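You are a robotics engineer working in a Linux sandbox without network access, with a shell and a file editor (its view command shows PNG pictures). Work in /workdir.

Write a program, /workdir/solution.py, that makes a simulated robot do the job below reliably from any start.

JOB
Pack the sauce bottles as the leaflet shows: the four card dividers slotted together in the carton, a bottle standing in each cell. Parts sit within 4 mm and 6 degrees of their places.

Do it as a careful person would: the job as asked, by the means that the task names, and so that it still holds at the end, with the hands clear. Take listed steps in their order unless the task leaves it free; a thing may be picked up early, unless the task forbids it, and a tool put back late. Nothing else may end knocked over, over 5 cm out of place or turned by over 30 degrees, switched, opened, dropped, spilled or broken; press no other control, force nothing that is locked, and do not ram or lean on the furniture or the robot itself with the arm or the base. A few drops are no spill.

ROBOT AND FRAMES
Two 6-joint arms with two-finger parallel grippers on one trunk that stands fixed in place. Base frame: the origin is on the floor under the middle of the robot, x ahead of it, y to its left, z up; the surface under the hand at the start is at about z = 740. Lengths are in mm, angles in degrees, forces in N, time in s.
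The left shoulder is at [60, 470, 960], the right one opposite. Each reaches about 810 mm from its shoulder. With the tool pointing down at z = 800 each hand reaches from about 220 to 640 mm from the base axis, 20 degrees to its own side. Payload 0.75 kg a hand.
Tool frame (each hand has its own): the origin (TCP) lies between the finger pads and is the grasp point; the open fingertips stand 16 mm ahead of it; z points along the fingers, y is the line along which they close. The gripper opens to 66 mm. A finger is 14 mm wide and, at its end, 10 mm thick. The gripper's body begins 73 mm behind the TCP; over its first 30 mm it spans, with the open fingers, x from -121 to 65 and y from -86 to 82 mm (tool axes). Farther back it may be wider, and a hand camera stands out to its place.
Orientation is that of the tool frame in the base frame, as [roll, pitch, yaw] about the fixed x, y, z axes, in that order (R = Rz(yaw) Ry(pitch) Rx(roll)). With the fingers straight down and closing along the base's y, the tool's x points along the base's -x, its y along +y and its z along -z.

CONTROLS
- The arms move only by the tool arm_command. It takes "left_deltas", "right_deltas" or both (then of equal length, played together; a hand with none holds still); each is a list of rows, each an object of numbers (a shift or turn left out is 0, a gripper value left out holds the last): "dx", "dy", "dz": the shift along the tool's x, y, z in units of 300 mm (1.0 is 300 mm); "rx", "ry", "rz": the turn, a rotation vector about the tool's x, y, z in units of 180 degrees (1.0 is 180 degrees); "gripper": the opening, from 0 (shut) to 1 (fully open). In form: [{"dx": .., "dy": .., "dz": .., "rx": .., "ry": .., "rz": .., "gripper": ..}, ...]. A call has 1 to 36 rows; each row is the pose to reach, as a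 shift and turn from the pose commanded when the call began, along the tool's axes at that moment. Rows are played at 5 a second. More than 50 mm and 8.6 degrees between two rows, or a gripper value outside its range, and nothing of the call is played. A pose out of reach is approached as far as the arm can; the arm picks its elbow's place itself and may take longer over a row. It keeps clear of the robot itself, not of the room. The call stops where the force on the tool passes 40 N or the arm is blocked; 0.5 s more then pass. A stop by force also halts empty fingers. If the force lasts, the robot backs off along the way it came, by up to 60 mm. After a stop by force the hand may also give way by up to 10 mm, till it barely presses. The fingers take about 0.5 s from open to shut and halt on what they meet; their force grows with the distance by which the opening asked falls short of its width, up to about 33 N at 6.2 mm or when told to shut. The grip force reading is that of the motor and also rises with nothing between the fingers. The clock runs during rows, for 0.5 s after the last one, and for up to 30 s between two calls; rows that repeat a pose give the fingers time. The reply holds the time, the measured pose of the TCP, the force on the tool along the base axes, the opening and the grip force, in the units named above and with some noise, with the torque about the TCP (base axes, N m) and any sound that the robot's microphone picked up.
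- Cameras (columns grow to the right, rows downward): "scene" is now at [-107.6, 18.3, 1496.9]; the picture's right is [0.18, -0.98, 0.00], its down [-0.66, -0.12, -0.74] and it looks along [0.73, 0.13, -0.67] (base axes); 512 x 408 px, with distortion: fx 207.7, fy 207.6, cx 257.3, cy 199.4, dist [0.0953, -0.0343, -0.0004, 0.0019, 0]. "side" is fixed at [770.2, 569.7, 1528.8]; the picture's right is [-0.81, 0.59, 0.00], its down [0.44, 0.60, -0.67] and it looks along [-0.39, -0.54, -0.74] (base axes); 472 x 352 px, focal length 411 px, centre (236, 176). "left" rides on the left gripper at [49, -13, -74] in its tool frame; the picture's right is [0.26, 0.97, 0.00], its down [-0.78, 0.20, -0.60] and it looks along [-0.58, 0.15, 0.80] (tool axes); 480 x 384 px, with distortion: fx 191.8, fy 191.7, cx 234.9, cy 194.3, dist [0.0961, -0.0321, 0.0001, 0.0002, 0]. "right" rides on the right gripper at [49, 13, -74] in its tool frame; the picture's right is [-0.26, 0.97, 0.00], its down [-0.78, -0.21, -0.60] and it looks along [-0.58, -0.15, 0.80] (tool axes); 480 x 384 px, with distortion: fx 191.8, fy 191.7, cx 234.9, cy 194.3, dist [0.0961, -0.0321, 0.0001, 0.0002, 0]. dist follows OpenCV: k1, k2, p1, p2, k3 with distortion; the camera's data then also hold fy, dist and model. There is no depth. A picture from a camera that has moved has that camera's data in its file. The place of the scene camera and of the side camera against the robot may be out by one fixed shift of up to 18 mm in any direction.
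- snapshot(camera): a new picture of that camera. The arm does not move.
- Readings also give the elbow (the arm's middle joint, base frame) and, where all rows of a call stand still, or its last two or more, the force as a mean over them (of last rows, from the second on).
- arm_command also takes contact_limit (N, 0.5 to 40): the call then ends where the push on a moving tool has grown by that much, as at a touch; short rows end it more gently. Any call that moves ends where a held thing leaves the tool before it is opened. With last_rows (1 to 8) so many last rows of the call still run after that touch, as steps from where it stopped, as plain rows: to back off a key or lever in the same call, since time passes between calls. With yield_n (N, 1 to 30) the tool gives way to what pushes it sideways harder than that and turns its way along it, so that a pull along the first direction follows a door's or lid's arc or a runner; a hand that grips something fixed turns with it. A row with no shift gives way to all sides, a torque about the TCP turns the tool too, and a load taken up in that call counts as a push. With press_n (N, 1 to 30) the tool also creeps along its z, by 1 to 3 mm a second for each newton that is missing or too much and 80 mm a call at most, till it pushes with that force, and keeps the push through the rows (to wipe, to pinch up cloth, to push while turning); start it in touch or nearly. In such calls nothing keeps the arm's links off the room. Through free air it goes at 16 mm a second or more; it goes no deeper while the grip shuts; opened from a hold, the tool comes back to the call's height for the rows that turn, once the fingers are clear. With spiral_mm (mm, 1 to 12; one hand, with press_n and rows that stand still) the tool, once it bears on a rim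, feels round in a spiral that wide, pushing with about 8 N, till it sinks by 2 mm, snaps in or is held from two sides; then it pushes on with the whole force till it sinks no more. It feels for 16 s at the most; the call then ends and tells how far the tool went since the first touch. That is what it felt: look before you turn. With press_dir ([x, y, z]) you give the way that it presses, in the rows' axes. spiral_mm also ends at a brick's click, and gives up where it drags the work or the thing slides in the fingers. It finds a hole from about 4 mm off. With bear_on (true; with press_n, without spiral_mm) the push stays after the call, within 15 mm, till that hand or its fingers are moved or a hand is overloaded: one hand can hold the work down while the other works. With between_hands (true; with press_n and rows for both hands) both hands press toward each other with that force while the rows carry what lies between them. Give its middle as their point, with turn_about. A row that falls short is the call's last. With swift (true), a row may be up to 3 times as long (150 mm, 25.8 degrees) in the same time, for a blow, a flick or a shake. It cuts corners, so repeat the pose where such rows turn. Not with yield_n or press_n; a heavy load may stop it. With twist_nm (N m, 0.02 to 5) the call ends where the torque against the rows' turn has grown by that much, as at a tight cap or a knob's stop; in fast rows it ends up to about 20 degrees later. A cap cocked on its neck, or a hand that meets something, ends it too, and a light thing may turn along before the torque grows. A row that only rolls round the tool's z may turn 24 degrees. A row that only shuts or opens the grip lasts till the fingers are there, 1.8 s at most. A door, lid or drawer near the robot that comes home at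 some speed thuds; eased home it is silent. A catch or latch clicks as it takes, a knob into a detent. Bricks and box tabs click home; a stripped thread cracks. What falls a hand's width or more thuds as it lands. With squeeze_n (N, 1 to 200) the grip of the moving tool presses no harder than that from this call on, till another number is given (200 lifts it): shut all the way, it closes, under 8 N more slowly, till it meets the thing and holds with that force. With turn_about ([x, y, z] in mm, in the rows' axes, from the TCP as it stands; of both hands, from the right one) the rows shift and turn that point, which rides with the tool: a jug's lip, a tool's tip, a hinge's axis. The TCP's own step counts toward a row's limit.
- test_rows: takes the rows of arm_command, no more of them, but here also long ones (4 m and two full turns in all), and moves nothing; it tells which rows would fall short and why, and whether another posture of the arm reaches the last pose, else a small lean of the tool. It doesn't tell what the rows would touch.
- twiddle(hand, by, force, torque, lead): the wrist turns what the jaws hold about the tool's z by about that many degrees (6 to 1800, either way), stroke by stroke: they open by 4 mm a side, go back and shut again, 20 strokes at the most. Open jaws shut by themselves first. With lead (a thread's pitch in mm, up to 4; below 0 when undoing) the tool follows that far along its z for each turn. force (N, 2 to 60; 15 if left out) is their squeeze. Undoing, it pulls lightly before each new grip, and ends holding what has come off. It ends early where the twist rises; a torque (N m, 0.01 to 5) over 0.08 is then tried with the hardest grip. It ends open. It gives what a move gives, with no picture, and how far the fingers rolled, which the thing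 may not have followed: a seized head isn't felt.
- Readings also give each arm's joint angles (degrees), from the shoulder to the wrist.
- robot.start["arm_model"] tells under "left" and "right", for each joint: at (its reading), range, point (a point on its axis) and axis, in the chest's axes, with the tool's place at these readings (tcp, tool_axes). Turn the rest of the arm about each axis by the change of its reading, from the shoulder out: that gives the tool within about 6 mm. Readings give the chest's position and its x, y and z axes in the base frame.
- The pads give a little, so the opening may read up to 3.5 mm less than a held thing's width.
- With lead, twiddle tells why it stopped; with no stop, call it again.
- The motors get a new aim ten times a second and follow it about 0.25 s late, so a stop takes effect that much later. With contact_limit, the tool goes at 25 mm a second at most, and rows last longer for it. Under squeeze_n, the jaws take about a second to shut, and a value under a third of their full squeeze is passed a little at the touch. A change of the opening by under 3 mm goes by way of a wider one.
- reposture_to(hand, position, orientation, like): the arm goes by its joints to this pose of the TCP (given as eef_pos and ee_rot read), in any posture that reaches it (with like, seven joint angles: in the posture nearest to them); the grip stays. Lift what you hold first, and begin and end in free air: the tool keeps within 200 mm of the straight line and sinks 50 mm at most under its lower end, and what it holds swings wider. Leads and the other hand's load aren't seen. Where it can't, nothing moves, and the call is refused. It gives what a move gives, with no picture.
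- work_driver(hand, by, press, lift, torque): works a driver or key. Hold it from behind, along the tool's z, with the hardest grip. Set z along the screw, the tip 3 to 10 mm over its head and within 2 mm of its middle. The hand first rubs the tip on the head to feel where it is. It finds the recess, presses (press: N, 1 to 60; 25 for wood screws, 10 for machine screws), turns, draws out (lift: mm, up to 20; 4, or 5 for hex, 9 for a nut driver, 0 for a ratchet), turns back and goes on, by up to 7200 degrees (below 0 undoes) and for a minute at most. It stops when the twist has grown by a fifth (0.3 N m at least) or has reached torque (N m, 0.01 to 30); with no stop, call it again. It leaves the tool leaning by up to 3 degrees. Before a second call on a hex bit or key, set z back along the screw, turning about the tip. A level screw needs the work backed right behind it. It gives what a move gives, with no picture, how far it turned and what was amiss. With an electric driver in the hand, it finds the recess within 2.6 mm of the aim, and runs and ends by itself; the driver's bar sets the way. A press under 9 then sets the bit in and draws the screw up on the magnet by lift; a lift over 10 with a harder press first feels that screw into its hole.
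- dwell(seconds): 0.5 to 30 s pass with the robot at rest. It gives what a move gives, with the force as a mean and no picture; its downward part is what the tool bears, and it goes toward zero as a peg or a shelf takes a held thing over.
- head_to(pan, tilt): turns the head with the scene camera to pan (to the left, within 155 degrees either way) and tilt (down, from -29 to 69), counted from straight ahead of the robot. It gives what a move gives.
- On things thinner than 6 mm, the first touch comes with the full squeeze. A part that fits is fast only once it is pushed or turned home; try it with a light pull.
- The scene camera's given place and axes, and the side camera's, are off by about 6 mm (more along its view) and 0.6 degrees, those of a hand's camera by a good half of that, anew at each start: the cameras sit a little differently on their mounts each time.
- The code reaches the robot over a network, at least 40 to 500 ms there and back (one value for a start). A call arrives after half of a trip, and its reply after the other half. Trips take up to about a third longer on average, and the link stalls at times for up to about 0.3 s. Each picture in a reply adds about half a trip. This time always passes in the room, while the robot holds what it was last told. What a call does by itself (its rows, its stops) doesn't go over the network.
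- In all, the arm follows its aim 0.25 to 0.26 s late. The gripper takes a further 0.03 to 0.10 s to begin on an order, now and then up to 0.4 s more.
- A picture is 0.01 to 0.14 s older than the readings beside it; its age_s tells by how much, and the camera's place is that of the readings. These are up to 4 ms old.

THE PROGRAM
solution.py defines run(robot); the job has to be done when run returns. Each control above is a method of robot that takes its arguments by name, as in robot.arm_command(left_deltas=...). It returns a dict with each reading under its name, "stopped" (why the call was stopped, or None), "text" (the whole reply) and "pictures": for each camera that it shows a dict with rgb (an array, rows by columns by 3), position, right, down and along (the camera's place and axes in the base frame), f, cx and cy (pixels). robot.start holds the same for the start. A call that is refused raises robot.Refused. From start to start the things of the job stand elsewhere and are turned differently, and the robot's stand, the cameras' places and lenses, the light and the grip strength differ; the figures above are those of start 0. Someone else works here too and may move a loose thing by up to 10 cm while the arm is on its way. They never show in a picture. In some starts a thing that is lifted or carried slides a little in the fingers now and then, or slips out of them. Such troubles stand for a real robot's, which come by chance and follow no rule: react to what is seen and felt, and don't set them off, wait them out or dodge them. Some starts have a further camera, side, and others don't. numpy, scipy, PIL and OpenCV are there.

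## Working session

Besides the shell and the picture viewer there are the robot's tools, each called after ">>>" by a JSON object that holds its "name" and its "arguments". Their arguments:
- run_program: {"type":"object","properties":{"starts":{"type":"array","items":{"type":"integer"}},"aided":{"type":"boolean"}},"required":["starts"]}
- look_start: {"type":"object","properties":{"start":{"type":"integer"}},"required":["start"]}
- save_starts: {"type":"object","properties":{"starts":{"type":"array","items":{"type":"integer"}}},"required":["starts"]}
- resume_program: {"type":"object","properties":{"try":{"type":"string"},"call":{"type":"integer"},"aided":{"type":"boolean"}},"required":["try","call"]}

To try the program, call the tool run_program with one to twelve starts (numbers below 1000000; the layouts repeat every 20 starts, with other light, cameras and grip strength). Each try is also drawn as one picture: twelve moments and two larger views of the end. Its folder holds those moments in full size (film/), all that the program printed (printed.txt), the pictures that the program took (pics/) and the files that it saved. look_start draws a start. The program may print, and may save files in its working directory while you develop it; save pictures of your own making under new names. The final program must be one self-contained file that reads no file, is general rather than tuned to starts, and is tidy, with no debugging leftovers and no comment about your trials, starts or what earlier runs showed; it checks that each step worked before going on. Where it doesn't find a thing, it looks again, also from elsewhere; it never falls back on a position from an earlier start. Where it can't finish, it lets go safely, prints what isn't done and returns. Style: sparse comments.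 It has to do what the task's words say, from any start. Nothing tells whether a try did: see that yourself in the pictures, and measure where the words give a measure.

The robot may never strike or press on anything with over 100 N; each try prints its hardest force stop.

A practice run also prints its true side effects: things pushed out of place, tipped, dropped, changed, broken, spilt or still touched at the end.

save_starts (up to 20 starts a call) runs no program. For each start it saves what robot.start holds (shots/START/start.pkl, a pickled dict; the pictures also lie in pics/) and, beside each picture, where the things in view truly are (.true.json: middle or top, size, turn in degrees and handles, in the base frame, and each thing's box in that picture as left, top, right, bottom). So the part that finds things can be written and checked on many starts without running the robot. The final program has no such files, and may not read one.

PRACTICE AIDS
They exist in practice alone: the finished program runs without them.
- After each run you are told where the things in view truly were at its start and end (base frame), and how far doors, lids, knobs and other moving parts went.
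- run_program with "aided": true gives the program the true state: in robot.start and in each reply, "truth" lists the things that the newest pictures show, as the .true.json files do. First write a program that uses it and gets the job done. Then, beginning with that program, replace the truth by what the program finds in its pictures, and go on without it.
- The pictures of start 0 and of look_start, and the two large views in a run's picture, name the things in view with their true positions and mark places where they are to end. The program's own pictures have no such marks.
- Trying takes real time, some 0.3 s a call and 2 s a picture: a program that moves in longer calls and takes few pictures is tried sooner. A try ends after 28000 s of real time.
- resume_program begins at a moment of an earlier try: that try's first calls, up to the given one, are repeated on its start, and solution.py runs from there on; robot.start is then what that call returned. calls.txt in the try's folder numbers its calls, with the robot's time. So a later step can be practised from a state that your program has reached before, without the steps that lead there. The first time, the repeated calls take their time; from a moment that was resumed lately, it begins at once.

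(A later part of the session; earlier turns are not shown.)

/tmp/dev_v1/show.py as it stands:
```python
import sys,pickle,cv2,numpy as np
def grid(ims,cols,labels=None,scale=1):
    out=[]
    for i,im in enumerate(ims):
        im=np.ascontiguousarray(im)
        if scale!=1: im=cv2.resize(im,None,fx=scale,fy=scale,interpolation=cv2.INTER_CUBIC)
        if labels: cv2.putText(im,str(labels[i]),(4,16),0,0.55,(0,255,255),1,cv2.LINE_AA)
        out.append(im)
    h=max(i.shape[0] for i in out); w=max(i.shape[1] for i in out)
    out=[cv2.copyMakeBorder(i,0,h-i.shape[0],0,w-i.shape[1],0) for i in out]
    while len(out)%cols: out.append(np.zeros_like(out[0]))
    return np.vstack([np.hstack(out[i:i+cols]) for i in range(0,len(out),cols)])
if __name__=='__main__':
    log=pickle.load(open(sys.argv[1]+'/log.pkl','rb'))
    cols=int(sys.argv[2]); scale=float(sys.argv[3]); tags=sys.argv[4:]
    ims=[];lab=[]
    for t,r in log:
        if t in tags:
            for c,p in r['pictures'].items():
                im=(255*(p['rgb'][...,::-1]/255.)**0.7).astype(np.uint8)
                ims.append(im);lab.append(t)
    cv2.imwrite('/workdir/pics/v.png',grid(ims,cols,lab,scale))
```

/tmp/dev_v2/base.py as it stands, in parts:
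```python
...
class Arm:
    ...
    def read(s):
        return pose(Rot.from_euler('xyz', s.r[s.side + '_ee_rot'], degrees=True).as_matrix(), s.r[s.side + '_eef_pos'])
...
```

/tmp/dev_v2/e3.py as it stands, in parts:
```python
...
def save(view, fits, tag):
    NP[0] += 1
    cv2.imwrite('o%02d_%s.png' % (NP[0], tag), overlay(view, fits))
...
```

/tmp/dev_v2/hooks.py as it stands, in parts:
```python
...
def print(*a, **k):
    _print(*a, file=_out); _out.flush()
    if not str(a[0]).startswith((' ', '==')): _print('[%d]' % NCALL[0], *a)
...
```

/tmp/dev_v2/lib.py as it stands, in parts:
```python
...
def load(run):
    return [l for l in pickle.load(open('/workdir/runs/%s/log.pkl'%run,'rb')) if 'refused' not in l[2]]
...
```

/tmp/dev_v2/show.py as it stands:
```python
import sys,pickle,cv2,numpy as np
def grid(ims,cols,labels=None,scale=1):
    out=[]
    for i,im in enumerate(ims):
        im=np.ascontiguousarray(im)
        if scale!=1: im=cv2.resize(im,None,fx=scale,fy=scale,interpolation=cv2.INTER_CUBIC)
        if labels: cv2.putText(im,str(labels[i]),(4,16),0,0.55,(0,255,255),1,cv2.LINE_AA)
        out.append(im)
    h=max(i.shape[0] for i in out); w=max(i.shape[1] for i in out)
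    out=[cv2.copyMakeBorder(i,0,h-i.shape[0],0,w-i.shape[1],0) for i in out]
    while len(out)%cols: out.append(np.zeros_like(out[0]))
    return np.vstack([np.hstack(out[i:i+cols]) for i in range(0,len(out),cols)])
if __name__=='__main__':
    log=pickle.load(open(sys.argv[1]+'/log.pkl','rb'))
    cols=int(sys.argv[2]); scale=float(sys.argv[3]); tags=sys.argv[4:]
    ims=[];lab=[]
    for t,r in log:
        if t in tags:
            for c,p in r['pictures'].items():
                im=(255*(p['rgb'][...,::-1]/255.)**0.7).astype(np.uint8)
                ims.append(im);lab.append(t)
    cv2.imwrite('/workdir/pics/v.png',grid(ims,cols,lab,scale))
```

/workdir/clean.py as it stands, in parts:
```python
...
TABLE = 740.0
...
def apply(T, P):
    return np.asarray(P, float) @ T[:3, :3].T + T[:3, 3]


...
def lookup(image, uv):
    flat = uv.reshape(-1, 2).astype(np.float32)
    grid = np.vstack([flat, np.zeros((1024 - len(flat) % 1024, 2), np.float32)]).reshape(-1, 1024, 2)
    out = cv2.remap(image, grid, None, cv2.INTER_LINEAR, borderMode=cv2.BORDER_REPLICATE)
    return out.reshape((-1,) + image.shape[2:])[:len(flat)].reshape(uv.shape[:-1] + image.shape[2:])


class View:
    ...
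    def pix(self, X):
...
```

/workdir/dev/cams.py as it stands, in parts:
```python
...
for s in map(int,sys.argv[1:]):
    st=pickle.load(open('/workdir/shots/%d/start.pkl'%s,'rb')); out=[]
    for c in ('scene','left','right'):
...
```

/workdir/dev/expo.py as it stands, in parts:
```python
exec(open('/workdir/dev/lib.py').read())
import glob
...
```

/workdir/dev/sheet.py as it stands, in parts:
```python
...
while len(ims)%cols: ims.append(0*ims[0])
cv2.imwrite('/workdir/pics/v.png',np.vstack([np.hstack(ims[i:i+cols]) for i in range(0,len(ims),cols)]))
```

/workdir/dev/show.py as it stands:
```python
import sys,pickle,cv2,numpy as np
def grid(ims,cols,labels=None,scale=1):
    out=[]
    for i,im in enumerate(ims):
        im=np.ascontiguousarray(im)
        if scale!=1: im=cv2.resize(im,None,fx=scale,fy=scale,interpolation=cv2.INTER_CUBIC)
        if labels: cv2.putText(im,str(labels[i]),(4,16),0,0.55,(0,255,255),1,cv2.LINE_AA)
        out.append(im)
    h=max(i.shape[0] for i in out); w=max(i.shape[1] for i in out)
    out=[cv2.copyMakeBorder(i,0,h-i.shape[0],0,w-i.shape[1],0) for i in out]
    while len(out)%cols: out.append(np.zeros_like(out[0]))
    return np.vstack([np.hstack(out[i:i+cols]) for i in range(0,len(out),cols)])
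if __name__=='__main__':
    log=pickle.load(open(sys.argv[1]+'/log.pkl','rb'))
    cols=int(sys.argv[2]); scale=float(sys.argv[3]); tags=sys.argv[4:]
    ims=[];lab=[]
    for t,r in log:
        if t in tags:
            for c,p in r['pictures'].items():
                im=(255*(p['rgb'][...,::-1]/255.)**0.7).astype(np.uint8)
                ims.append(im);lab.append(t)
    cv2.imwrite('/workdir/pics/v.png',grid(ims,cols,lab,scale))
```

```bash
cd /workdir; cat dev/p1_geom.py; cat dev/p2_vision.py
```

```text
"""Packs nine sauce bottles into a carton with four slotted card dividers."""
import contextlib
import copy
import functools
import itertools

import cv2
import numpy as np
from numpy.linalg import inv, norm
from scipy import ndimage
from scipy.optimize import linear_sum_assignment
from scipy.spatial import Delaunay
from scipy.spatial.distance import cdist
from scipy.spatial.transform import Rotation

TABLE = 740.0
BOX_HALF, BOX_HIGH, BOX_WALL, BOX_FLOOR = 78.5, 104.0, 3.8, 4.5
PAD_FACE, PAD_TOP, PITCH, SLIT = 67.5, 85.5, 46.0, 4.0
CARD_HALF, CARD_HIGH, CARD_THICK = 73.0, 80.0, 3.0
RACK_FLOOR, RACK_PITCH = 6.0, 45.0
BOTTLE_R, BOTTLE_HIGH, CAP_HIGH, CAP_WIDE = 19.0, 96.0, 90.0, 21.6
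REACH = 591.0
UP = np.array([0.0, 0.0, 1.0])
DOWN = np.diag([-1.0, 1.0, -1.0])
HAND_HULL = np.array(list(itertools.product(np.linspace(-121, 65, 7), np.linspace(-86, 86, 7), (-73, -110, -150)))
                     + list(itertools.product((-45, 0, 45), (-45, 0, 45), (-190, -230))))


def rz(deg):
    c, s = np.cos(np.radians(deg)), np.sin(np.radians(deg))
    return np.array([[c, -s, 0], [s, c, 0], [0, 0, 1]])


def ry(deg):
    c, s = np.cos(np.radians(deg)), np.sin(np.radians(deg))
    return np.array([[c, 0, s], [0, 1, 0], [-s, 0, c]])


def pose(R=np.eye(3), p=(0, 0, 0)):
    T = np.eye(4)
    T[:3, :3], T[:3, 3] = R, p
    return T


def shift(x, y, z):
    return pose(p=(x, y, z))


def twist(v):
    """Pose from a shift (mm) and a rotation vector (degrees)."""
    return pose(cv2.Rodrigues(np.radians(np.asarray(v[3:], float)))[0], v[:3])


def untwist(T):
    R = T[:3, :3]
    v = np.array([R[2, 1] - R[1, 2], R[0, 2] - R[2, 0], R[1, 0] - R[0, 1]]) / 2
    if np.trace(R) > 2.99:
        return np.r_[T[:3, 3], np.degrees(v) * (1 + v @ v / 6)]
    return np.r_[T[:3, 3], Rotation.from_matrix(R).as_rotvec(degrees=True)]


def blend(A, B, t):
    return A @ twist(untwist(inv(A) @ B) * t)


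def apply(T, P):
    return np.asarray(P, float) @ T[:3, :3].T + T[:3, 3]


def unit(v):
    return v / np.maximum(norm(v, axis=-1, keepdims=True), 1e-9)


def wrap(deg, period=360.0):
    return (deg + period / 2) % period - period / 2


def heading(v):
    return np.degrees(np.arctan2(v[1], v[0]))


def tilt(T):
    return np.degrees(np.arccos(np.clip(T[2, 2], -1, 1)))


def hand_pose(p, yaw, lean=0.0):
    """Fingers down, leaning toward the heading yaw, closing across it."""
    return pose(rz(yaw) @ ry(-lean) @ DOWN, p)


@functools.lru_cache(None)
def hand_points(opening):
    """Points on the fingers and on the front of the gripper's body, in the tool frame."""
    z, marks = np.arange(17.0, -54, -5), [-53, -34, -13, 12.7, 18]
    back, front = np.interp(z, marks, [28, 18, 13.5, 7.9, 6]), np.interp(z, marks, [-27, -21, -14, -4.8, -4])
    thick = np.interp(z, marks, [26, 22, 15, 5, 4])
    fingers = [np.c_[x, way * (opening / 2 + y), z] for x in (back, front, 0 * z) for y in (0 * z, thick) for way in (-1, 1)]
    return np.vstack(fingers + [list(itertools.product(np.linspace(-121, 65, 14), np.linspace(-86, 86, 13), [-73]))])


class Kinematics:
    UPPER, FOREARM, HAND = np.array([59.55, 0, 300.0]), 300.0, 199.8
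    JOINTS = [0, 1, 3, 4, 5, 6]

    def __init__(self, start, side):
        model = start["arm_model"][side]
        self.shoulder = np.add(model["point"][1], np.round(start["chest position"]))
        self.sign = np.sign(model["axis"][0][2])
        self.range = np.array(model["range"])[self.JOINTS]

    def chain(self, q):
        """Tool pose, joint axes and a point on each axis."""
        s = self.sign
        R0 = rz(s * q[0])
        elbow = self.shoulder + R0 @ ry(q[1]) @ self.UPPER
        R1 = R0 @ ry(q[1] + q[2])
        wrist = elbow + R1[:, 2] * self.FOREARM
        R2 = R1 @ rz(s * q[3])
        R3 = R2 @ ry(q[4]) @ rz(s * q[5])
        axes = np.array([s * UP, R0[:, 1], R0[:, 1], s * R1[:, 2], R2[:, 1], s * R3[:, 2]])
        points = np.array([self.shoulder, self.shoulder, elbow, wrist, wrist, wrist])
        return pose(R3, wrist + R3[:, 2] * self.HAND), axes, points

    def forward(self, q):
        return self.chain(q)[0]

    def stretch(self, T):
        return norm(T[:3, 3] - T[:3, 2] * self.HAND - self.shoulder)

    def inverse(self, T):
        w = T[:3, 3] - T[:3, 2] * self.HAND - self.shoulder
        a, b, d = norm(self.UPPER), self.FOREARM, norm(w)
        bend = np.arccos(min((d * d - a * a - b * b) / (2 * a * b), 1))
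        upper = np.arctan2(norm(w[:2]), w[2]) - np.arctan2(b * np.sin(bend), a + b * np.cos(bend))
        offset = np.arctan2(self.UPPER[0], self.UPPER[2])
        q1, q2 = np.degrees([upper - offset, bend + offset])
        R = (rz(heading(w)) @ ry(q1 + q2)).T @ T[:3, :3]
        q4 = np.degrees(np.arccos(np.clip(R[2, 2], -1, 1)))
        s = self.sign
        return np.array([s * heading(w), q1, q2, s * heading(R[:, 2]), q4, s * heading([-R[2, 0], R[2, 1]])])

    def clamp(self, T, limit=600.0):
        """T, drawn toward the shoulder as far as the arm's length demands."""
        excess = max(self.stretch(T) - limit, 0)
        return shift(*(-excess * unit(T[:3, 3] - T[:3, 2] * self.HAND - self.shoulder))) @ T

    def lean_out(self, T):
        """T, leaned away from the shoulder as far as the arm's length demands."""
        R = rz(heading(T[:3, 3] - self.shoulder))
        leaned = [pose(R @ ry(-lean) @ R.T @ T[:3, :3], T[:3, 3]) for lean in np.arange(0, 12.1, 0.5)]
        return next((L for L in leaned if self.stretch(L) < REACH + 5), leaned[-1])

    def reaches(self, T, limit=REACH):
        if not 150 < self.stretch(T) < limit:
            return False
        q = self.inverse(T)
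        return q[4] > 14 and abs(q[3]) < 100 and (q > self.range[:, 0] + 4).all() and (q < self.range[:, 1] - 4).all()

    def weight(self, q, load):
        """Gravity torque on each joint (N m) with a load (kg) at the fingers."""
        T, axes, points = self.chain(q)
        elbow, wrist = points[2], points[3]
        parts = [(0.9, (self.shoulder + elbow) / 2, 2), (0.8, (elbow + wrist) / 2, 3),
                 (0.9, wrist + T[:3, 2] * 90, 6), (load, T[:3, 3], 6)]
        torque = np.zeros(6)
        for mass, at, n in parts:
            arm = at - points[:n]
            torque[:n] += mass * 0.00981 * (axes[:n, 1] * arm[:, 0] - axes[:n, 0] * arm[:, 1])
        return torque


# Colour steps across an edge, as weights on log RGB, and which of them parts two materials.
WARMER = np.array([1.0, 0.0, -1.0])
BRIGHTER = np.ones(3) / 3 / 0.22
REDDER = np.array([1.0, -1.0, 0.0]) / 0.3
YELLOWER = np.array([0.0, 1.0, -1.0]) / 0.35
ROOM, PAD, CARD, LIT, GROOVE, KRAFT, WOOD, RED, LABEL, CAP = range(10)
STEPS = np.zeros((10, 10, 3))
for inner, outers, change in (
        (CARD, [ROOM], WARMER / 0.2), (CARD, [PAD], WARMER / 0.13), (LIT, [ROOM], WARMER / 0.2), (LIT, [PAD], WARMER / 0.13),
        (LIT, [CARD, KRAFT], BRIGHTER), (GROOVE, [PAD, CARD, LIT], -BRIGHTER),
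        (KRAFT, [ROOM, PAD], WARMER / 0.25), (KRAFT, [CARD], WARMER / 0.09),
        (WOOD, [ROOM], WARMER / 0.25), (WOOD, [CARD, LIT], WARMER / 0.2), (LABEL, [ROOM], 2 * REDDER),
        (RED, [ROOM, PAD, CARD, LIT, KRAFT, WOOD, LABEL], REDDER),
        (CAP, [ROOM, PAD, CARD, LIT, KRAFT, WOOD, RED, LABEL], YELLOWER)):
    STEPS[inner, outers], STEPS[outers, inner] = change, -change


def lookup(image, uv):
    flat = uv.reshape(-1, 2).astype(np.float32)
    grid = np.vstack([flat, np.zeros((1024 - len(flat) % 1024, 2), np.float32)]).reshape(-1, 1024, 2)
    out = cv2.remap(image, grid, None, cv2.INTER_LINEAR, borderMode=cv2.BORDER_REPLICATE)
    return out.reshape((-1,) + image.shape[2:])[:len(flat)].reshape(uv.shape[:-1] + image.shape[2:])


class View:
    def __init__(self, picture):
        self.rgb = picture["rgb"]
        U, _, V = np.linalg.svd(np.c_[picture["right"], picture["down"], picture["along"]])
        self.given = pose(U @ V, picture["position"])
        self.f = np.array([picture["f"], picture.get("fy", picture["f"])])
        self.c = np.array([picture["cx"], picture["cy"]])
        self.dist = np.array(picture.get("dist", np.zeros(5)), float)
        self.size = np.array(self.rgb.shape[1::-1])
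        self.smooth = cv2.GaussianBlur(self.rgb.astype(np.float32), (0, 0), 0.5)
        self.log = np.log(cv2.GaussianBlur(self.smooth, (0, 0), 0.5) + 6)
        self.free = np.ones(self.rgb.shape[:2], np.uint8)

    def without_shadows(self):
        """The same view with all dark tones alike, so that only the fingers' outer edges show."""
        view = copy.copy(self)
        view.log = np.maximum(self.log, np.percentile(self.log, 90) - 0.95)
        return view

    def pix(self, X):
        depth = np.maximum(X[..., 2], 1e-3)
        x, y = X[..., 0] / depth, X[..., 1] / depth
        r2 = np.minimum(x * x + y * y, 3.0)
        k1, k2, p1, p2, k3 = self.dist
        g = 1 + r2 * (k1 + r2 * (k2 + r2 * k3))
        u = x * g + 2 * p1 * x * y + p2 * (r2 + 2 * x * x)
        v = y * g + p1 * (r2 + 2 * y * y) + 2 * p2 * x * y
        return np.stack([u, v], -1) * self.f + self.c

    def rays(self, uv):
        K = np.array([[self.f[0], 0, self.c[0]], [0, self.f[1], self.c[1]], [0, 0, 1]])
        uv = np.asarray(uv, float).reshape(-1, 1, 2)
        xy = cv2.undistortPointsIter(uv, K, self.dist, None, None, (3, 30, 1e-6))[:, 0]
        return np.c_[xy, np.ones(len(xy))]

    def shows(self, X):
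        uv = self.pix(X)
        inside = (X[..., 2] > 15) & (uv > 3).all(-1) & (uv < self.size - 4).all(-1)
        inside &= np.hypot(X[..., 0], X[..., 1]) < 1.55 * X[..., 2]
        return inside & (lookup(self.free, np.clip(uv, -1, 1e3)) > 0)

    def cover(self, X, margin):
        """Rules out the pixels in the convex hull of these camera-frame points."""
        X = X[(X[:, 2] > 10) & (norm(X[:, :2], axis=1) < 2.5 * X[:, 2])]
        if len(X) < 3:
            return
        hull = cv2.convexHull(self.pix(X).astype(np.int32))
        cv2.fillConvexPoly(self.free, hull, 0)
        cv2.polylines(self.free, [hull], True, 0, 2 * margin + 1)

    def normals(self, T, P, along, outward):
        """Picture normals of edges through P, on the side that outward points to."""
        uv = self.pix(apply(T, P))
        t = unit(self.pix(apply(T, P + along * 0.1)) - uv)
        n = np.c_[-t[:, 1], t[:, 0]]
        rate = ((self.pix(apply(T, P + outward * 0.1)) - uv) * n).sum(1) / 0.1
        return n * np.where(rate < 0, -1, 1)[:, None], np.abs(rate)

    def slopes(self, T, P, n):
        uv = self.pix(apply(T, P))
        return np.stack([((self.pix(apply(T @ twist(e * 0.01), P)) - uv) * n).sum(1) / 0.01 for e in np.eye(6)], 1)

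    def across(self, image, uv, n, offsets):
        t = np.c_[n[:, 1], -n[:, 0]]
        line = uv[:, None] + offsets[None, :, None] * n[:, None]
        return sum(lookup(image, line + k * t[:, None]) for k in (-1, 0, 1)) / 3

    def edges(self, uv, n, want, reach):
        """Offset along n, to a fraction of a pixel, and strength of the best matching edge."""
        offsets = np.arange(-reach - 2, reach + 2.01, 0.5)
        level = (self.across(self.log, uv, n, offsets) * want[:, None]).sum(2)
        colour = self.across(self.smooth, uv, n, offsets)
        step = level[:, 6:] - level[:, :-6]
        k = (step * (1 - 0.4 * (offsets[3:-3] / (reach + 1)) ** 2)).argmax(1)
        row = np.arange(len(uv))
        rise = ((colour[:, 2:] - colour[:, :-2]) * unit(colour[row, k + 6] - colour[row, k])[:, None]).sum(2)
        near = np.clip(k[:, None] + np.arange(5), 1, rise.shape[1] - 2)
        j = near[row, rise[row[:, None], near].argmax(1)]
        a, b, c = rise[row, j - 1], rise[row, j], rise[row, j + 1]
        fine = np.clip(0.5 * (a - c) / np.minimum(a - 2 * b + c, -1e-6), -1, 1)
        return offsets[1:-1][j] + 0.5 * fine, np.clip((step[row, k] - 0.3) / 0.6, 0, 1)


def cast(bodies, rays):
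    """Distance to, and material of, what each camera ray meets first."""
    depth, material = np.full(len(rays), np.inf), np.full(len(rays), ROOM)
    for shape, T in bodies:
        low, high = apply(T, shape.bounds)
        i = np.nonzero(norm(np.cross(rays, low + high), axis=1) < norm(high - low))[0]
        if len(i):
            d, m = shape.cast(inv(T)[:3, 3], rays[i] @ T[:3, :3])
            material[i] = np.where(d < depth[i], m, material[i])
            depth[i] = np.minimum(d, depth[i])
    return depth, material


class Shape:
    def corners(self):
        return np.array(list(itertools.product(*self.bounds.T)))

    def outline(self, view, T, others, side=1.2):
        """Points on the edges that show, their normals in the picture and the colour steps due there."""
        bodies, eye = [(self, T)] + list(others), inv(T)[:3, 3]
        P, along = self.lines(eye)
        X = apply(T, P)
        i = np.nonzero(view.shows(X))[0]
        i = i[cast(bodies, unit(X[i]))[0] > norm(X[i], axis=1) - self.DEEP]
        outward = unit(np.cross(P[i] - eye, along[i]))
        n, rate = view.normals(T, P[i], along[i], outward)
        step = outward @ T[:3, :3].T * (side / np.maximum(rate, 1e-3))[:, None]
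        want = STEPS[cast(bodies, unit(X[i] + step))[1], cast(bodies, unit(X[i] - step))[1]]
        good = want.any(1)
        return P[i][good], n[good], want[good]


class Blocks(Shape):
    """A body of boxes (low corner, high corner, material); a LIT box is card with a light top edge."""
    DEEP = 1.0

    def __init__(self, boxes, gap=3.0):
        self.low, self.high, self.material = (np.array(v) for v in zip(*boxes))
        self.bounds = np.array([self.low.min(0), self.high.max(0)])
        P, along = [], []
        for (low, high, material), axis in itertools.product(boxes, range(3)):
            count = int((high[axis] - low[axis] - 5) / gap) * (material != GROOVE)
            for u, v in itertools.product((low, high), repeat=2):
                p = np.zeros((max(count, 0), 3))
                p[:, axis] = np.linspace(low[axis] + 4, high[axis] - 4, len(p))
                p[:, (axis + 1) % 3], p[:, (axis + 2) % 3] = u[(axis + 1) % 3], v[(axis + 2) % 3]
                P.append(p)
                along.append(np.tile(np.eye(3)[axis], (len(p), 1)))
        self.P, self.along = np.vstack(P), np.vstack(along)

    def lines(self, eye):
        return self.P, self.along

    def cast(self, origin, rays):
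        rays = np.where(np.abs(rays) < 1e-9, 1e-9, rays)[:, None]
        a, b = (self.low - origin) / rays, (self.high - origin) / rays
        enter, leave = np.minimum(a, b), np.maximum(a, b).min(2)
        depth = enter.max(2)
        depth = np.where((depth < leave) & (depth > 0), depth, np.inf)
        k, row = depth.argmin(1), np.arange(len(rays))
        material = self.material[k]
        return depth[row, k], np.where((material == LIT) & (enter[row, k].argmax(1) < 2), CARD, material)

    def distance(self, P):
        return norm(np.maximum(np.maximum(self.low - P[:, None], P[:, None] - self.high), 0), axis=2).min(1)


class Bottle(Shape):
    """Cones stacked along z: height, radius and the material from there up."""
    PROFILE = [(0.0, 0.0, RED), (0.1, 18.0, RED), (13.1, 19.0, LABEL), (45.7, 19.0, RED), (55.8, 18.4, RED),
               (76.0, 8.3, RED), (79.7, 8.3, CAP), (79.8, 10.8, CAP), (95.9, 10.8, CAP), (96.0, 0.0, CAP)]
    RINGS, SIDES = (2, 3, 4, 7, 8), (2, 3, 4, 7)
    DEEP = 3.0
    bounds = np.array([[-BOTTLE_R, -BOTTLE_R, 0], [BOTTLE_R, BOTTLE_R, BOTTLE_HIGH]])

    def __init__(self):
        self.z, self.r, self.material = (np.array(v) for v in zip(*self.PROFILE))
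        self.slope = np.diff(self.r) / np.diff(self.z)

    def lines(self, eye):
        P, along = [], []
        for k in self.RINGS:
            a = np.linspace(0, 2 * np.pi, int(24 + 1.5 * self.r[k]), endpoint=False)
            P.append(np.c_[self.r[k] * np.cos(a), self.r[k] * np.sin(a), 0 * a + self.z[k]])
            along.append(np.c_[-np.sin(a), np.cos(a), 0 * a])
        for k in self.SIDES:
            graze = (self.r[k] + self.slope[k] * (eye[2] - self.z[k])) / max(norm(eye[:2]), 1e-6)
            for way in (-1, 1) if abs(graze) < 0.95 else ():
                a = np.arctan2(eye[1], eye[0]) + way * np.arccos(graze)
                line = np.array([self.slope[k] * np.cos(a), self.slope[k] * np.sin(a), 1])
                rise = np.arange(2.0, self.z[k + 1] - self.z[k] - 1, 2.5)
                P.append([self.r[k] * np.cos(a), self.r[k] * np.sin(a), self.z[k]] + rise[:, None] * line)
                along.append(np.tile(unit(line), (len(rise), 1)))
        return np.vstack(P), np.vstack(along)

    def cast(self, origin, rays):
        r, grow = self.r[:-1] + self.slope * (origin[2] - self.z[:-1]), self.slope * rays[:, 2:]
        a = (rays[:, :2] ** 2).sum(1)[:, None] - grow ** 2
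        b = (rays[:, :2] @ origin[:2])[:, None] - r * grow
        square = b * b - a * (origin[:2] @ origin[:2] - r * r)
        depth = (-b - np.sqrt(np.maximum(square, 0))) / np.where(np.abs(a) < 1e-9, 1e-9, a)
        z = origin[2] + depth * rays[:, 2:]
        depth = np.where((square > 0) & (depth > 0) & (z >= self.z[:-1]) & (z <= self.z[1:]), depth, np.inf)
        return depth.min(1), self.material[depth.argmin(1)]

    def distance(self, P):
        z = np.clip(P[:, 2], 0.1, BOTTLE_HIGH - 0.1)
        return np.hypot(np.maximum(norm(P[:, :2], axis=1) - np.interp(z, self.z, self.r), 0), P[:, 2] - z)


def turned(boxes, T):
    corners = [(apply(T, low), apply(T, high), material) for low, high, material in boxes]
    return [(np.minimum(a, b), np.maximum(a, b), material) for a, b, material in corners]


def carton_boxes():
    h, i, s = BOX_HALF, BOX_HALF - BOX_WALL, PITCH / 2
    side = [((i, -h, 2), (h, h, BOX_HIGH), KRAFT)]
    for a, b in ((-i, -s - SLIT / 2), (-s + SLIT / 2, s - SLIT / 2), (s + SLIT / 2, i)):
        side.append(((PAD_FACE, a, BOX_FLOOR), (i, b, PAD_TOP), PAD))
    side += [((PAD_FACE, y - SLIT / 2, BOX_FLOOR), (i, y + SLIT / 2, PAD_TOP - 3), GROOVE) for y in (-s, s)]
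    floor = [((-i, -i, 2), (i, i, BOX_FLOOR), KRAFT)]
    return floor + [box for k in range(4) for box in turned(side, pose(rz(90 * k)))]


def card_boxes(slots_up):
    """A divider along x, standing on z = 0."""
    h, t, s, half = CARD_HALF, CARD_THICK / 2, PITCH / 2, CARD_HIGH / 2
    whole, cut = ((0, half), (half, CARD_HIGH))[::1 if slots_up else -1]
    boxes = [((-h, -t, whole[0]), (h, t, whole[1]), CARD if slots_up else LIT)]
    for a, b in ((-h, -s - SLIT / 2), (-s + SLIT / 2, s - SLIT / 2), (s + SLIT / 2, h)):
        boxes.append(((a, -t, cut[0]), (b, t, cut[1]), LIT if slots_up else CARD))
    return boxes + [((x - SLIT / 2, -t, max(cut[0], 2)), (x + SLIT / 2, t, min(cut[1], CARD_HIGH - 2)), GROOVE) for x in (-s, s)]


def rack_boxes():
    boxes = [((-62, -85, 0), (62, 85, RACK_FLOOR), WOOD)]
    for x, y in itertools.product((-50, 50), RACK_PITCH * np.arange(-2, 3)):
        boxes.append(((x - 8, max(y - 20.5, -85), RACK_FLOOR), (x + 8, min(y + 20.5, 85), 30), WOOD))
    return boxes


class Fingers:
    """The outline of both fingers in the tool frame."""
    LINES = (((7.9, 4.9, 12.7), (13.5, 15.0, -13.3), (1, 0, 0), 14),
             ((-4.8, 1.1, 12.7), (-23.7, 6.0, -43.3), (-1, 0, 0), 24),
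             ((-4.0, 0.7, 16.4), (2.0, 0.7, 18.2), (0, 0, 1), 4))
    PARTS = (((7, 1, 17), (-5, 1, 18), (7, 4, 16), (-5, 4, 17), (18, 4, -34), (18, 22, -34), (-27, 6, -52), (-27, 24, -52)),
             ((18, 4, -34), (18, 23, -34), (26, 4, -40), (26, 24, -40), (28, 5, -48), (28, 24, -48), (20, 6, -60),
              (20, 26, -60), (-27, 6, -52), (-27, 26, -52), (-20, 4, -75), (-20, 26, -75)))

    def __init__(self, gap):
        self.gap = gap

    def both(self, P):
        return [(np.add(P, [0, self.gap / 2, 0])) * [1, k, 1] for k in (-1, 1)]

    def hide(self, view, T):
        for part in self.PARTS:
            for P in self.both(part):
                view.cover(apply(T, P), 4)

    def outline(self, view, T, others):
        lines = [(np.linspace(a, b, count), unit(b - a), outward) for *ends, outward, count in self.LINES
                 for a, b in self.both(ends)]
        P = np.vstack([line[0] for line in lines])
        along, outward = (np.vstack([np.tile(line[k], (len(line[0]), 1)) for line in lines]) for k in (1, 2))
        return P, view.normals(T, P, along, outward)[0], np.tile(BRIGHTER * 0.7, (len(P), 1))


class Fit:
    """Finds a shape's pose in a picture, from a guess with covariance."""

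    def __init__(self, view, shape, guess, cov, others=()):
        self.view, self.shape, self.guess, self.others = view, shape, guess, others
        self.cov = cov + 1e-6 * np.eye(6)
        self.T, self.info, self.score, self.count = guess, np.zeros((6, 6)), 0.0, 0
        if self.search(self.cov) > 12:
            self.search(self.cov / 9)
        for reach in (3, 2, 2):
            self.polish(reach)

    def outline(self):
        P, n, want = self.shape.outline(self.view, self.T, self.others)
        return P, n, want, self.view.pix(apply(self.T, P)), self.view.slopes(self.T, P, n)

    def search(self, cov):
        P, n, want, uv, J = self.outline()
        if len(P) < 12:
            return 0
        keep = np.linspace(0, len(P) - 1, min(len(P), 220)).astype(int)
        n, want, uv, J = n[keep], want[keep], uv[keep], J[keep]
        spread = np.sqrt(np.einsum("ij,jk,ik->i", J, cov, J))
        reach = int(min(3.5 * np.percentile(spread, 85), 60))
        if reach < 3:
            return reach
        level = (self.view.across(self.view.log, uv, n, np.arange(-reach - 1.5, reach + 2)) * want[:, None]).sum(2)
        table = np.clip(level[:, 3:] - level[:, :-3], -0.3, 1)
        rng = np.random.default_rng(0)
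        root, weight = np.linalg.cholesky(cov), inv(cov)
        tries = 1.3 * rng.normal(size=(3000, 6)) @ root.T
        for scale in np.geomspace(0.5, 0.4 / reach, 8):
            soft = ndimage.gaussian_filter1d(ndimage.maximum_filter1d(table, 1 + 2 * int(scale * reach / 8)),
                                             max(0.6, scale * reach / 10))
            cell = np.clip(np.rint(tries @ J.T).astype(int) + reach, 0, 2 * reach)
            merit = soft[np.arange(len(J)), cell].mean(1) - 0.004 * np.einsum("ij,jk,ik->i", tries, weight, tries)
            best = tries[np.argsort(-merit)[:60]]
            a, b, c = best[rng.integers(0, len(best), (3, 1500))]
            tries = np.vstack([best, a + 0.4 * (b - c) * rng.random((1500, 1)) + scale * rng.normal(size=(1500, 6)) @ root.T])
        self.T = self.T @ twist(best[0])
        return reach

    def polish(self, reach):
        P, n, want, uv, J = self.outline()
        self.count = len(P)
        if len(P) < 12:
            self.score = 0.0
            return
        offset, strength = self.view.edges(uv, n, want, reach)
        drift, prior, step = untwist(inv(self.guess) @ self.T), inv(self.cov), np.zeros(6)
        trust = 1 / (0.3 + len(P) / 150)
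        for width in (reach, reach * 0.6, reach * 0.4):
            w = trust * strength / (1 + ((offset - J @ step) / width) ** 2) ** 2
            self.info = J.T @ (J * w[:, None])
            step = np.linalg.solve(self.info + prior, J.T @ (w * offset) - prior @ drift)
        self.T = self.T @ twist(step)
        slack = 0.8 + 0.35 * norm(J[:, :3], axis=1)
        self.points, self.support = P, strength * (np.abs(offset - J @ step) < slack)
        self.score = self.support.mean()


def cap_rays(view):
    """Camera rays through the middles of yellow spots, and the spots' areas."""
    red, green, blue = np.moveaxis(view.log, 2, 0)
    yellow = (green - blue > 0.6) & (red - green < 0.42) & (green > np.log(35)) & (view.free > 0)
    _, _, stats, middles = cv2.connectedComponentsWithStats(yellow.astype(np.uint8))
    return [(view.rays(uv)[0], area) for uv, area in zip(middles[1:], stats[1:, 4]) if area > 4]


def footprints(view, camera, cell=5.0):
    """Poses of the best carton-sized squares that hide the table's colour."""
    x, y = np.meshgrid(np.arange(170, 760, cell), np.arange(-450, 560, cell), indexing="ij")
    layers = []
    for height in (8, 75):
        X = apply(inv(camera), np.dstack([x, y, 0 * x + TABLE + height]))
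        red, green, blue = np.moveaxis(lookup(view.log, view.pix(X)), 2, 0)
        seen = view.shows(X)
        lit = seen & (green > np.percentile(view.log[..., 1], 90) - 1.3)
        if lit.sum() < 100:
            return []
        warmth = np.clip((red - green - np.percentile((red - green)[lit], 25) - 0.1) / 0.12, -1, 1)
        layers.append(np.where(lit, warmth, -1.0 * seen))
    solid, side = np.minimum(*layers).astype(np.float32), np.arange(-130, 131, cell)
    yaws, merit = np.arange(-45, 45, 7.5), []
    for yaw in yaws:
        edge = np.abs(np.dstack(np.meshgrid(side, side, indexing="ij")) @ rz(yaw)[:2, :2]).max(2)
        merit.append(cv2.filter2D(solid, -1, (edge < 75) / 900 - (np.abs(edge - 90) < 10) / 1200))
    merit, found = np.array(merit), []
    for _ in range(4):
        k, i, j = np.unravel_index(merit.argmax(), merit.shape)
        if merit[k, i, j] > 0.2:
            found.append(pose(rz(yaws[k]), (x[i, j], y[i, j], TABLE)))
        merit[:, np.hypot(x - x[i, j], y - y[i, j]) < 110] = 0
    return found
```

```bash
cd /workdir; python - <<'E'
import json
L=json.load(open('dev/layouts.json'))
for k,v in L.items():
    import numpy as np
    b=np.array(v['bots'])
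    print(k,[round(x) for x in v['box']],[round(x) for x in v['rack']],'bx',b[:,0].min().round(),b[:,0].max().round(),'by',b[:,1].min().round(),b[:,1].max().round(),len(b))
E
ls shots | head -50 | tr '\n' ' '; ls shots/11; ls shots/11/pics; cat dev/lib.py | head -60
```

```text
0 [471, 113, 13] [481, 337, -115] bx 291.0 445.0 by -225.0 184.0 7
1 [461, 78, 1] [456, 341, -74] bx 298.0 592.0 by -195.0 205.0 9
2 [524, 9, -2] [494, 222, -104] bx 315.0 708.0 by -320.0 -104.0 9
3 [443, 36, 7] [504, 256, -102] bx 282.0 513.0 by -269.0 164.0 9
4 [371, -38, 6] [446, 187, -91] bx 291.0 602.0 by -363.0 -90.0 9
5 [440, 128, 7] [506, 338, -106] bx 305.0 629.0 by -165.0 212.0 9
6 [417, 15, 11] [402, 209, -82] bx 280.0 561.0 by -359.0 -134.0 9
7 [461, 49, 0] [438, 244, -65] bx 284.0 578.0 by -265.0 79.0 9
8 [477, 13, -1] [354, 216, -84] bx 290.0 639.0 by -312.0 23.0 9
9 [412, 97, -2] [489, 325, -99] bx 286.0 587.0 by -237.0 90.0 9
10 [377, 46, -1] [357, 225, -85] bx 315.0 583.0 by -271.0 -27.0 8
11 [504, -94, 0] [507, 134, -103] bx 342.0 627.0 by -383.0 62.0 9
12 [364, 95, 1] [508, 295, -113] bx 294.0 589.0 by -248.0 84.0 9
13 [454, -33, 0] [509, 223, -89] bx 290.0 573.0 by -342.0 79.0 9
14 [422, 57, 0] [468, 269, -59] bx 296.0 562.0 by -247.0 117.0 8
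15 [402, 59, -7] [479, 285, -77] bx 285.0 581.0 by -293.0 60.0 9
16 [433, 84, -4] [352, 282, -100] bx 281.0 662.0 by -218.0 201.0 9
17 [418, -13, -5] [425, 213, -69] bx 278.0 546.0 by -283.0 23.0 7
18 [463, -8, -13] [421, 203, -57] bx 338.0 633.0 by -341.0 -101.0 9
19 [436, -56, 7] [351, 137, -90] bx 293.0 583.0 by -386.0 26.0 9
0 1 10 100 101 102 103 104 105 106 107 108 109 11 110 111 112 113 114 115 116 117 118 119 12 120 121 124 125 13 130 135 136 137 14 140 141 144 145 15 150 155 157 16 160 161 164 165 17 170 pics
start.pkl
000_left.json
000_left.png
000_left.true.json
000_right.json
000_right.png
000_right.true.json
000_scene.json
000_scene.png
000_scene.true.json
000_side.json
000_side.png
000_side.true.json
import os, sys, pickle
sys.path.insert(0,'/workdir/dev')
from show import grid
exec(open('/workdir/clean.py').read())
_h=open('/workdir/dev/hooks.py').read(); exec(_h[_h.index('def overlay'):_h.index('class Rec')])
np.set_printoptions(precision=2, suppress=True, linewidth=170)
def load(run):
    return [l for l in pickle.load(open('/workdir/runs/%s/log.pkl'%run,'rb')) if 'refused' not in l[2]]
def pic(log,n):
    return log[n][2]['pictures'][log[n][1]['camera']]
def big(rgb,s=3,gamma=.7):
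    return cv2.resize((255*(rgb[...,::-1]/255.)**gamma).astype(np.uint8),None,fx=s,fy=s,interpolation=cv2.INTER_CUBIC)
def mount(side,v=np.zeros(6)):
    k=1 if side=='left' else -1
    return pose(Rotation.from_euler("xyz", [-36.67, 0, 90 - 14.85 * k], degrees=True).as_matrix(),[48.6, -12.9 * k, -73.9])@twist(v)
def dots(im,view,X,s,col=(0,255,0)):
    for p in (view.pix(X[X[:,2]>5])+.5)*s-.5: cv2.circle(im,tuple(np.round(np.clip(p,-1e4,1e4)*16).astype(int).tolist()),12,col,-1,cv2.LINE_AA,4)
def held(run,s,a,b,kind):
    log=load(run); K=Kinematics(log[0][2],s); print(run,s)
    for n in range(a,b+1):
        name,kw,r=log[n]
        if s+'_eef_pos' not in r: continue
        T=pose(Rotation.from_euler('xyz',r[s+'_ee_rot'],degrees=True).as_matrix(),r[s+'_eef_pos'])
        c=[t for t in r.get('truth',[]) if kind in t['name'] and 'holder' not in t['name'] and 'carton' not in t['name']]
        if not c: continue
        t=min(c,key=lambda t:norm(np.subtract(t['centre'],T[:3,3]-[0,0,40])))
        print(' ',n,'st %.0f'%K.stretch(T),t['centre'],'d',apply(inv(T),t['centre']).round(),t['tilt'],'F',np.round(r[s+'_force']),'gap',r[s+'_finger_gap'],r['time_s'])
```

```bash
cd /workdir; ls runs | tail -30 | tr '\n' ' '; echo; ls runs/020_start11231; cat runs/020_start11231/printed.txt; cat runs/020_start11231/dev.txt | cut -c1-220 | tail -30
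```

```text
010_start14 010_start15 010_start16 010_start17 010_start18 010_start19 012_start16 013_start1021 013_start20 013_start2042 013_start3063 013_start36 013_start4084 013_start5105 013_start56 013_start6126 013_start7147 015_start20 020_start10210 020_start11231 020_start12252 020_start13273 020_start14294 020_start15318 020_start155 020_start16339 020_start204 020_start317 020_start8168 020_start9189 
calls.txt
dev.txt
film
film.png
log.pkl
o004_scene.jpg
o006_left.jpg
pics
printed.txt
solution.py
[6] Giving up: the carton can't be brought within reach.
[6] Not done: 4 of the 4 dividers and 9 of the 9 bottles are not in their places.
== survey [] t=0
  mount left 1 [1.47 0.36 3.52 0.09 0.09 0.04]
  mount right 1 [ 0.34  4.86 -1.93 -0.01  0.04  0.22]
 [4] view scene
     carton   [525. 145. 740.] sc 0.39 n 815 d [ 17.9   1.3 -37.1  -0.1   1.    1.6]
     carton   [510. -90. 740.] sc 0.73 n 758 d [12.9  0.8  3.4 -0.  -0.2 -7.9]
     carton   [510. -90. 740.] sc 0.73 n 758 d [12.9  0.8  3.4 -0.  -0.2 -7.9]
     rack     [515. 145. 740.] sc 0.17 n 1104 d [-16.1  -8.7  -0.4   0.    0.   -4.1]
     rack     [515. 145. 740.] sc 0.87 n 609 d [ 1.1  5.3  2.   0.   0.2 -4.9]
     rack     [515. 145. 740.] sc 0.87 n 609 d [ 1.1  5.3  2.   0.   0.2 -4.9]
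     bottle   [372. -54. 740.] sc 0.76 n 179 d [-1.5 -0.2 -0.9  0.1 -0.   0. ]
     bottle   [ 437. -332.  740.] sc 0.83 n 179 d [ 3.8 -3.4  0.2 -0.   0.  -0. ]
     bottle   [ 351. -265.  740.] sc 0.78 n 178 d [ 5.2 -3.3 -0.2  0.  -0.   0. ]
     bottle   [ 351. -163.  740.] sc 0.84 n 178 d [ 5.4 -2.6 -0.1  0.  -0.   0. ]
     bottle   [352.  70. 740.] sc 0.83 n 180 d [ 5.5 -0.3 -0.1 -0.   0.   0. ]
     bottle   [ 530. -240.  740.] sc 0.86 n 179 d [ 5.7 -3.1  0.4 -0.  -0.  -0. ]
     bottle   [ 627. -327.  740.] sc 0.84 n 178 d [ 6.2 -4.   1.  -0.1 -0.1 -0. ]
     bottle   [ 631. -133.  740.] sc 0.96 n  75 d [ 5.6  0.3  0.8 -0.  -0.1 -0. ]
     bottle   [ 513. -373.  740.] sc 0.86 n 166 d [ 1.4 -3.9 -0.1  0.  -0.   0. ]
 [5] l go [525. 156. 933.] miss [-2.8  0.3 -1.9] 0.4deg gap 66.1 F [-11.   7.  -2.]
  mount left 1 [1.47 0.36 3.52 0.09 0.09 0.04]
 [6] view left
     rack     [516. 142. 740.] sc 0.75 n 693 d [ 3.9 -7.6 -5.2 -0.7  1.9  4.6]
  slots [0, 1]
     carton   [ 504. -100.  740.] sc 0.74 n 532 d [ 0.3  0.8 -5.1  1.1 -0.3  0.8]
== draw_carton [] t=13
Giving up: the carton can't be brought within reach.
Not done: 4 of the 4 dividers and 9 of the 9 bottles are not in their places.
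 [7] l go [ 280.  380. 1082.] miss [0.  0.2 0. ] 0.5deg gap 66.1 F [ 4. -2.  3.]
```

```bash
cd /workdir; python - <<'E'
exec(open('/workdir/dev/lib.py').read())
import json
from PIL import Image
ims=[]
for s in [11,2,18,13,19,4,6,12]:
    st=pickle.load(open('shots/%d/start.pkl'%s,'rb'))
    p=st['pictures']['scene']; v=View(p)
    x,y=np.meshgrid(np.arange(850,100,-2.5),np.arange(650,-650,-2.5),indexing='ij')
    X=apply(inv(v.given),np.dstack([x,y,0*x+TABLE]))
    im=lookup(v.rgb,v.pix(X)).copy()
    for xx in (200,250,300):
        r=int((850-xx)/2.5); im[r,::4]=(0,255,0)
    cv2.putText(im,str(s),(5,20),0,0.7,(255,0,255),2)
    ims.append(im)
g=np.vstack([np.hstack(ims[i:i+2]) for i in range(0,8,2)])
Image.fromarray(g).save('pics/v.png')
E
```

```text
(no output)
```

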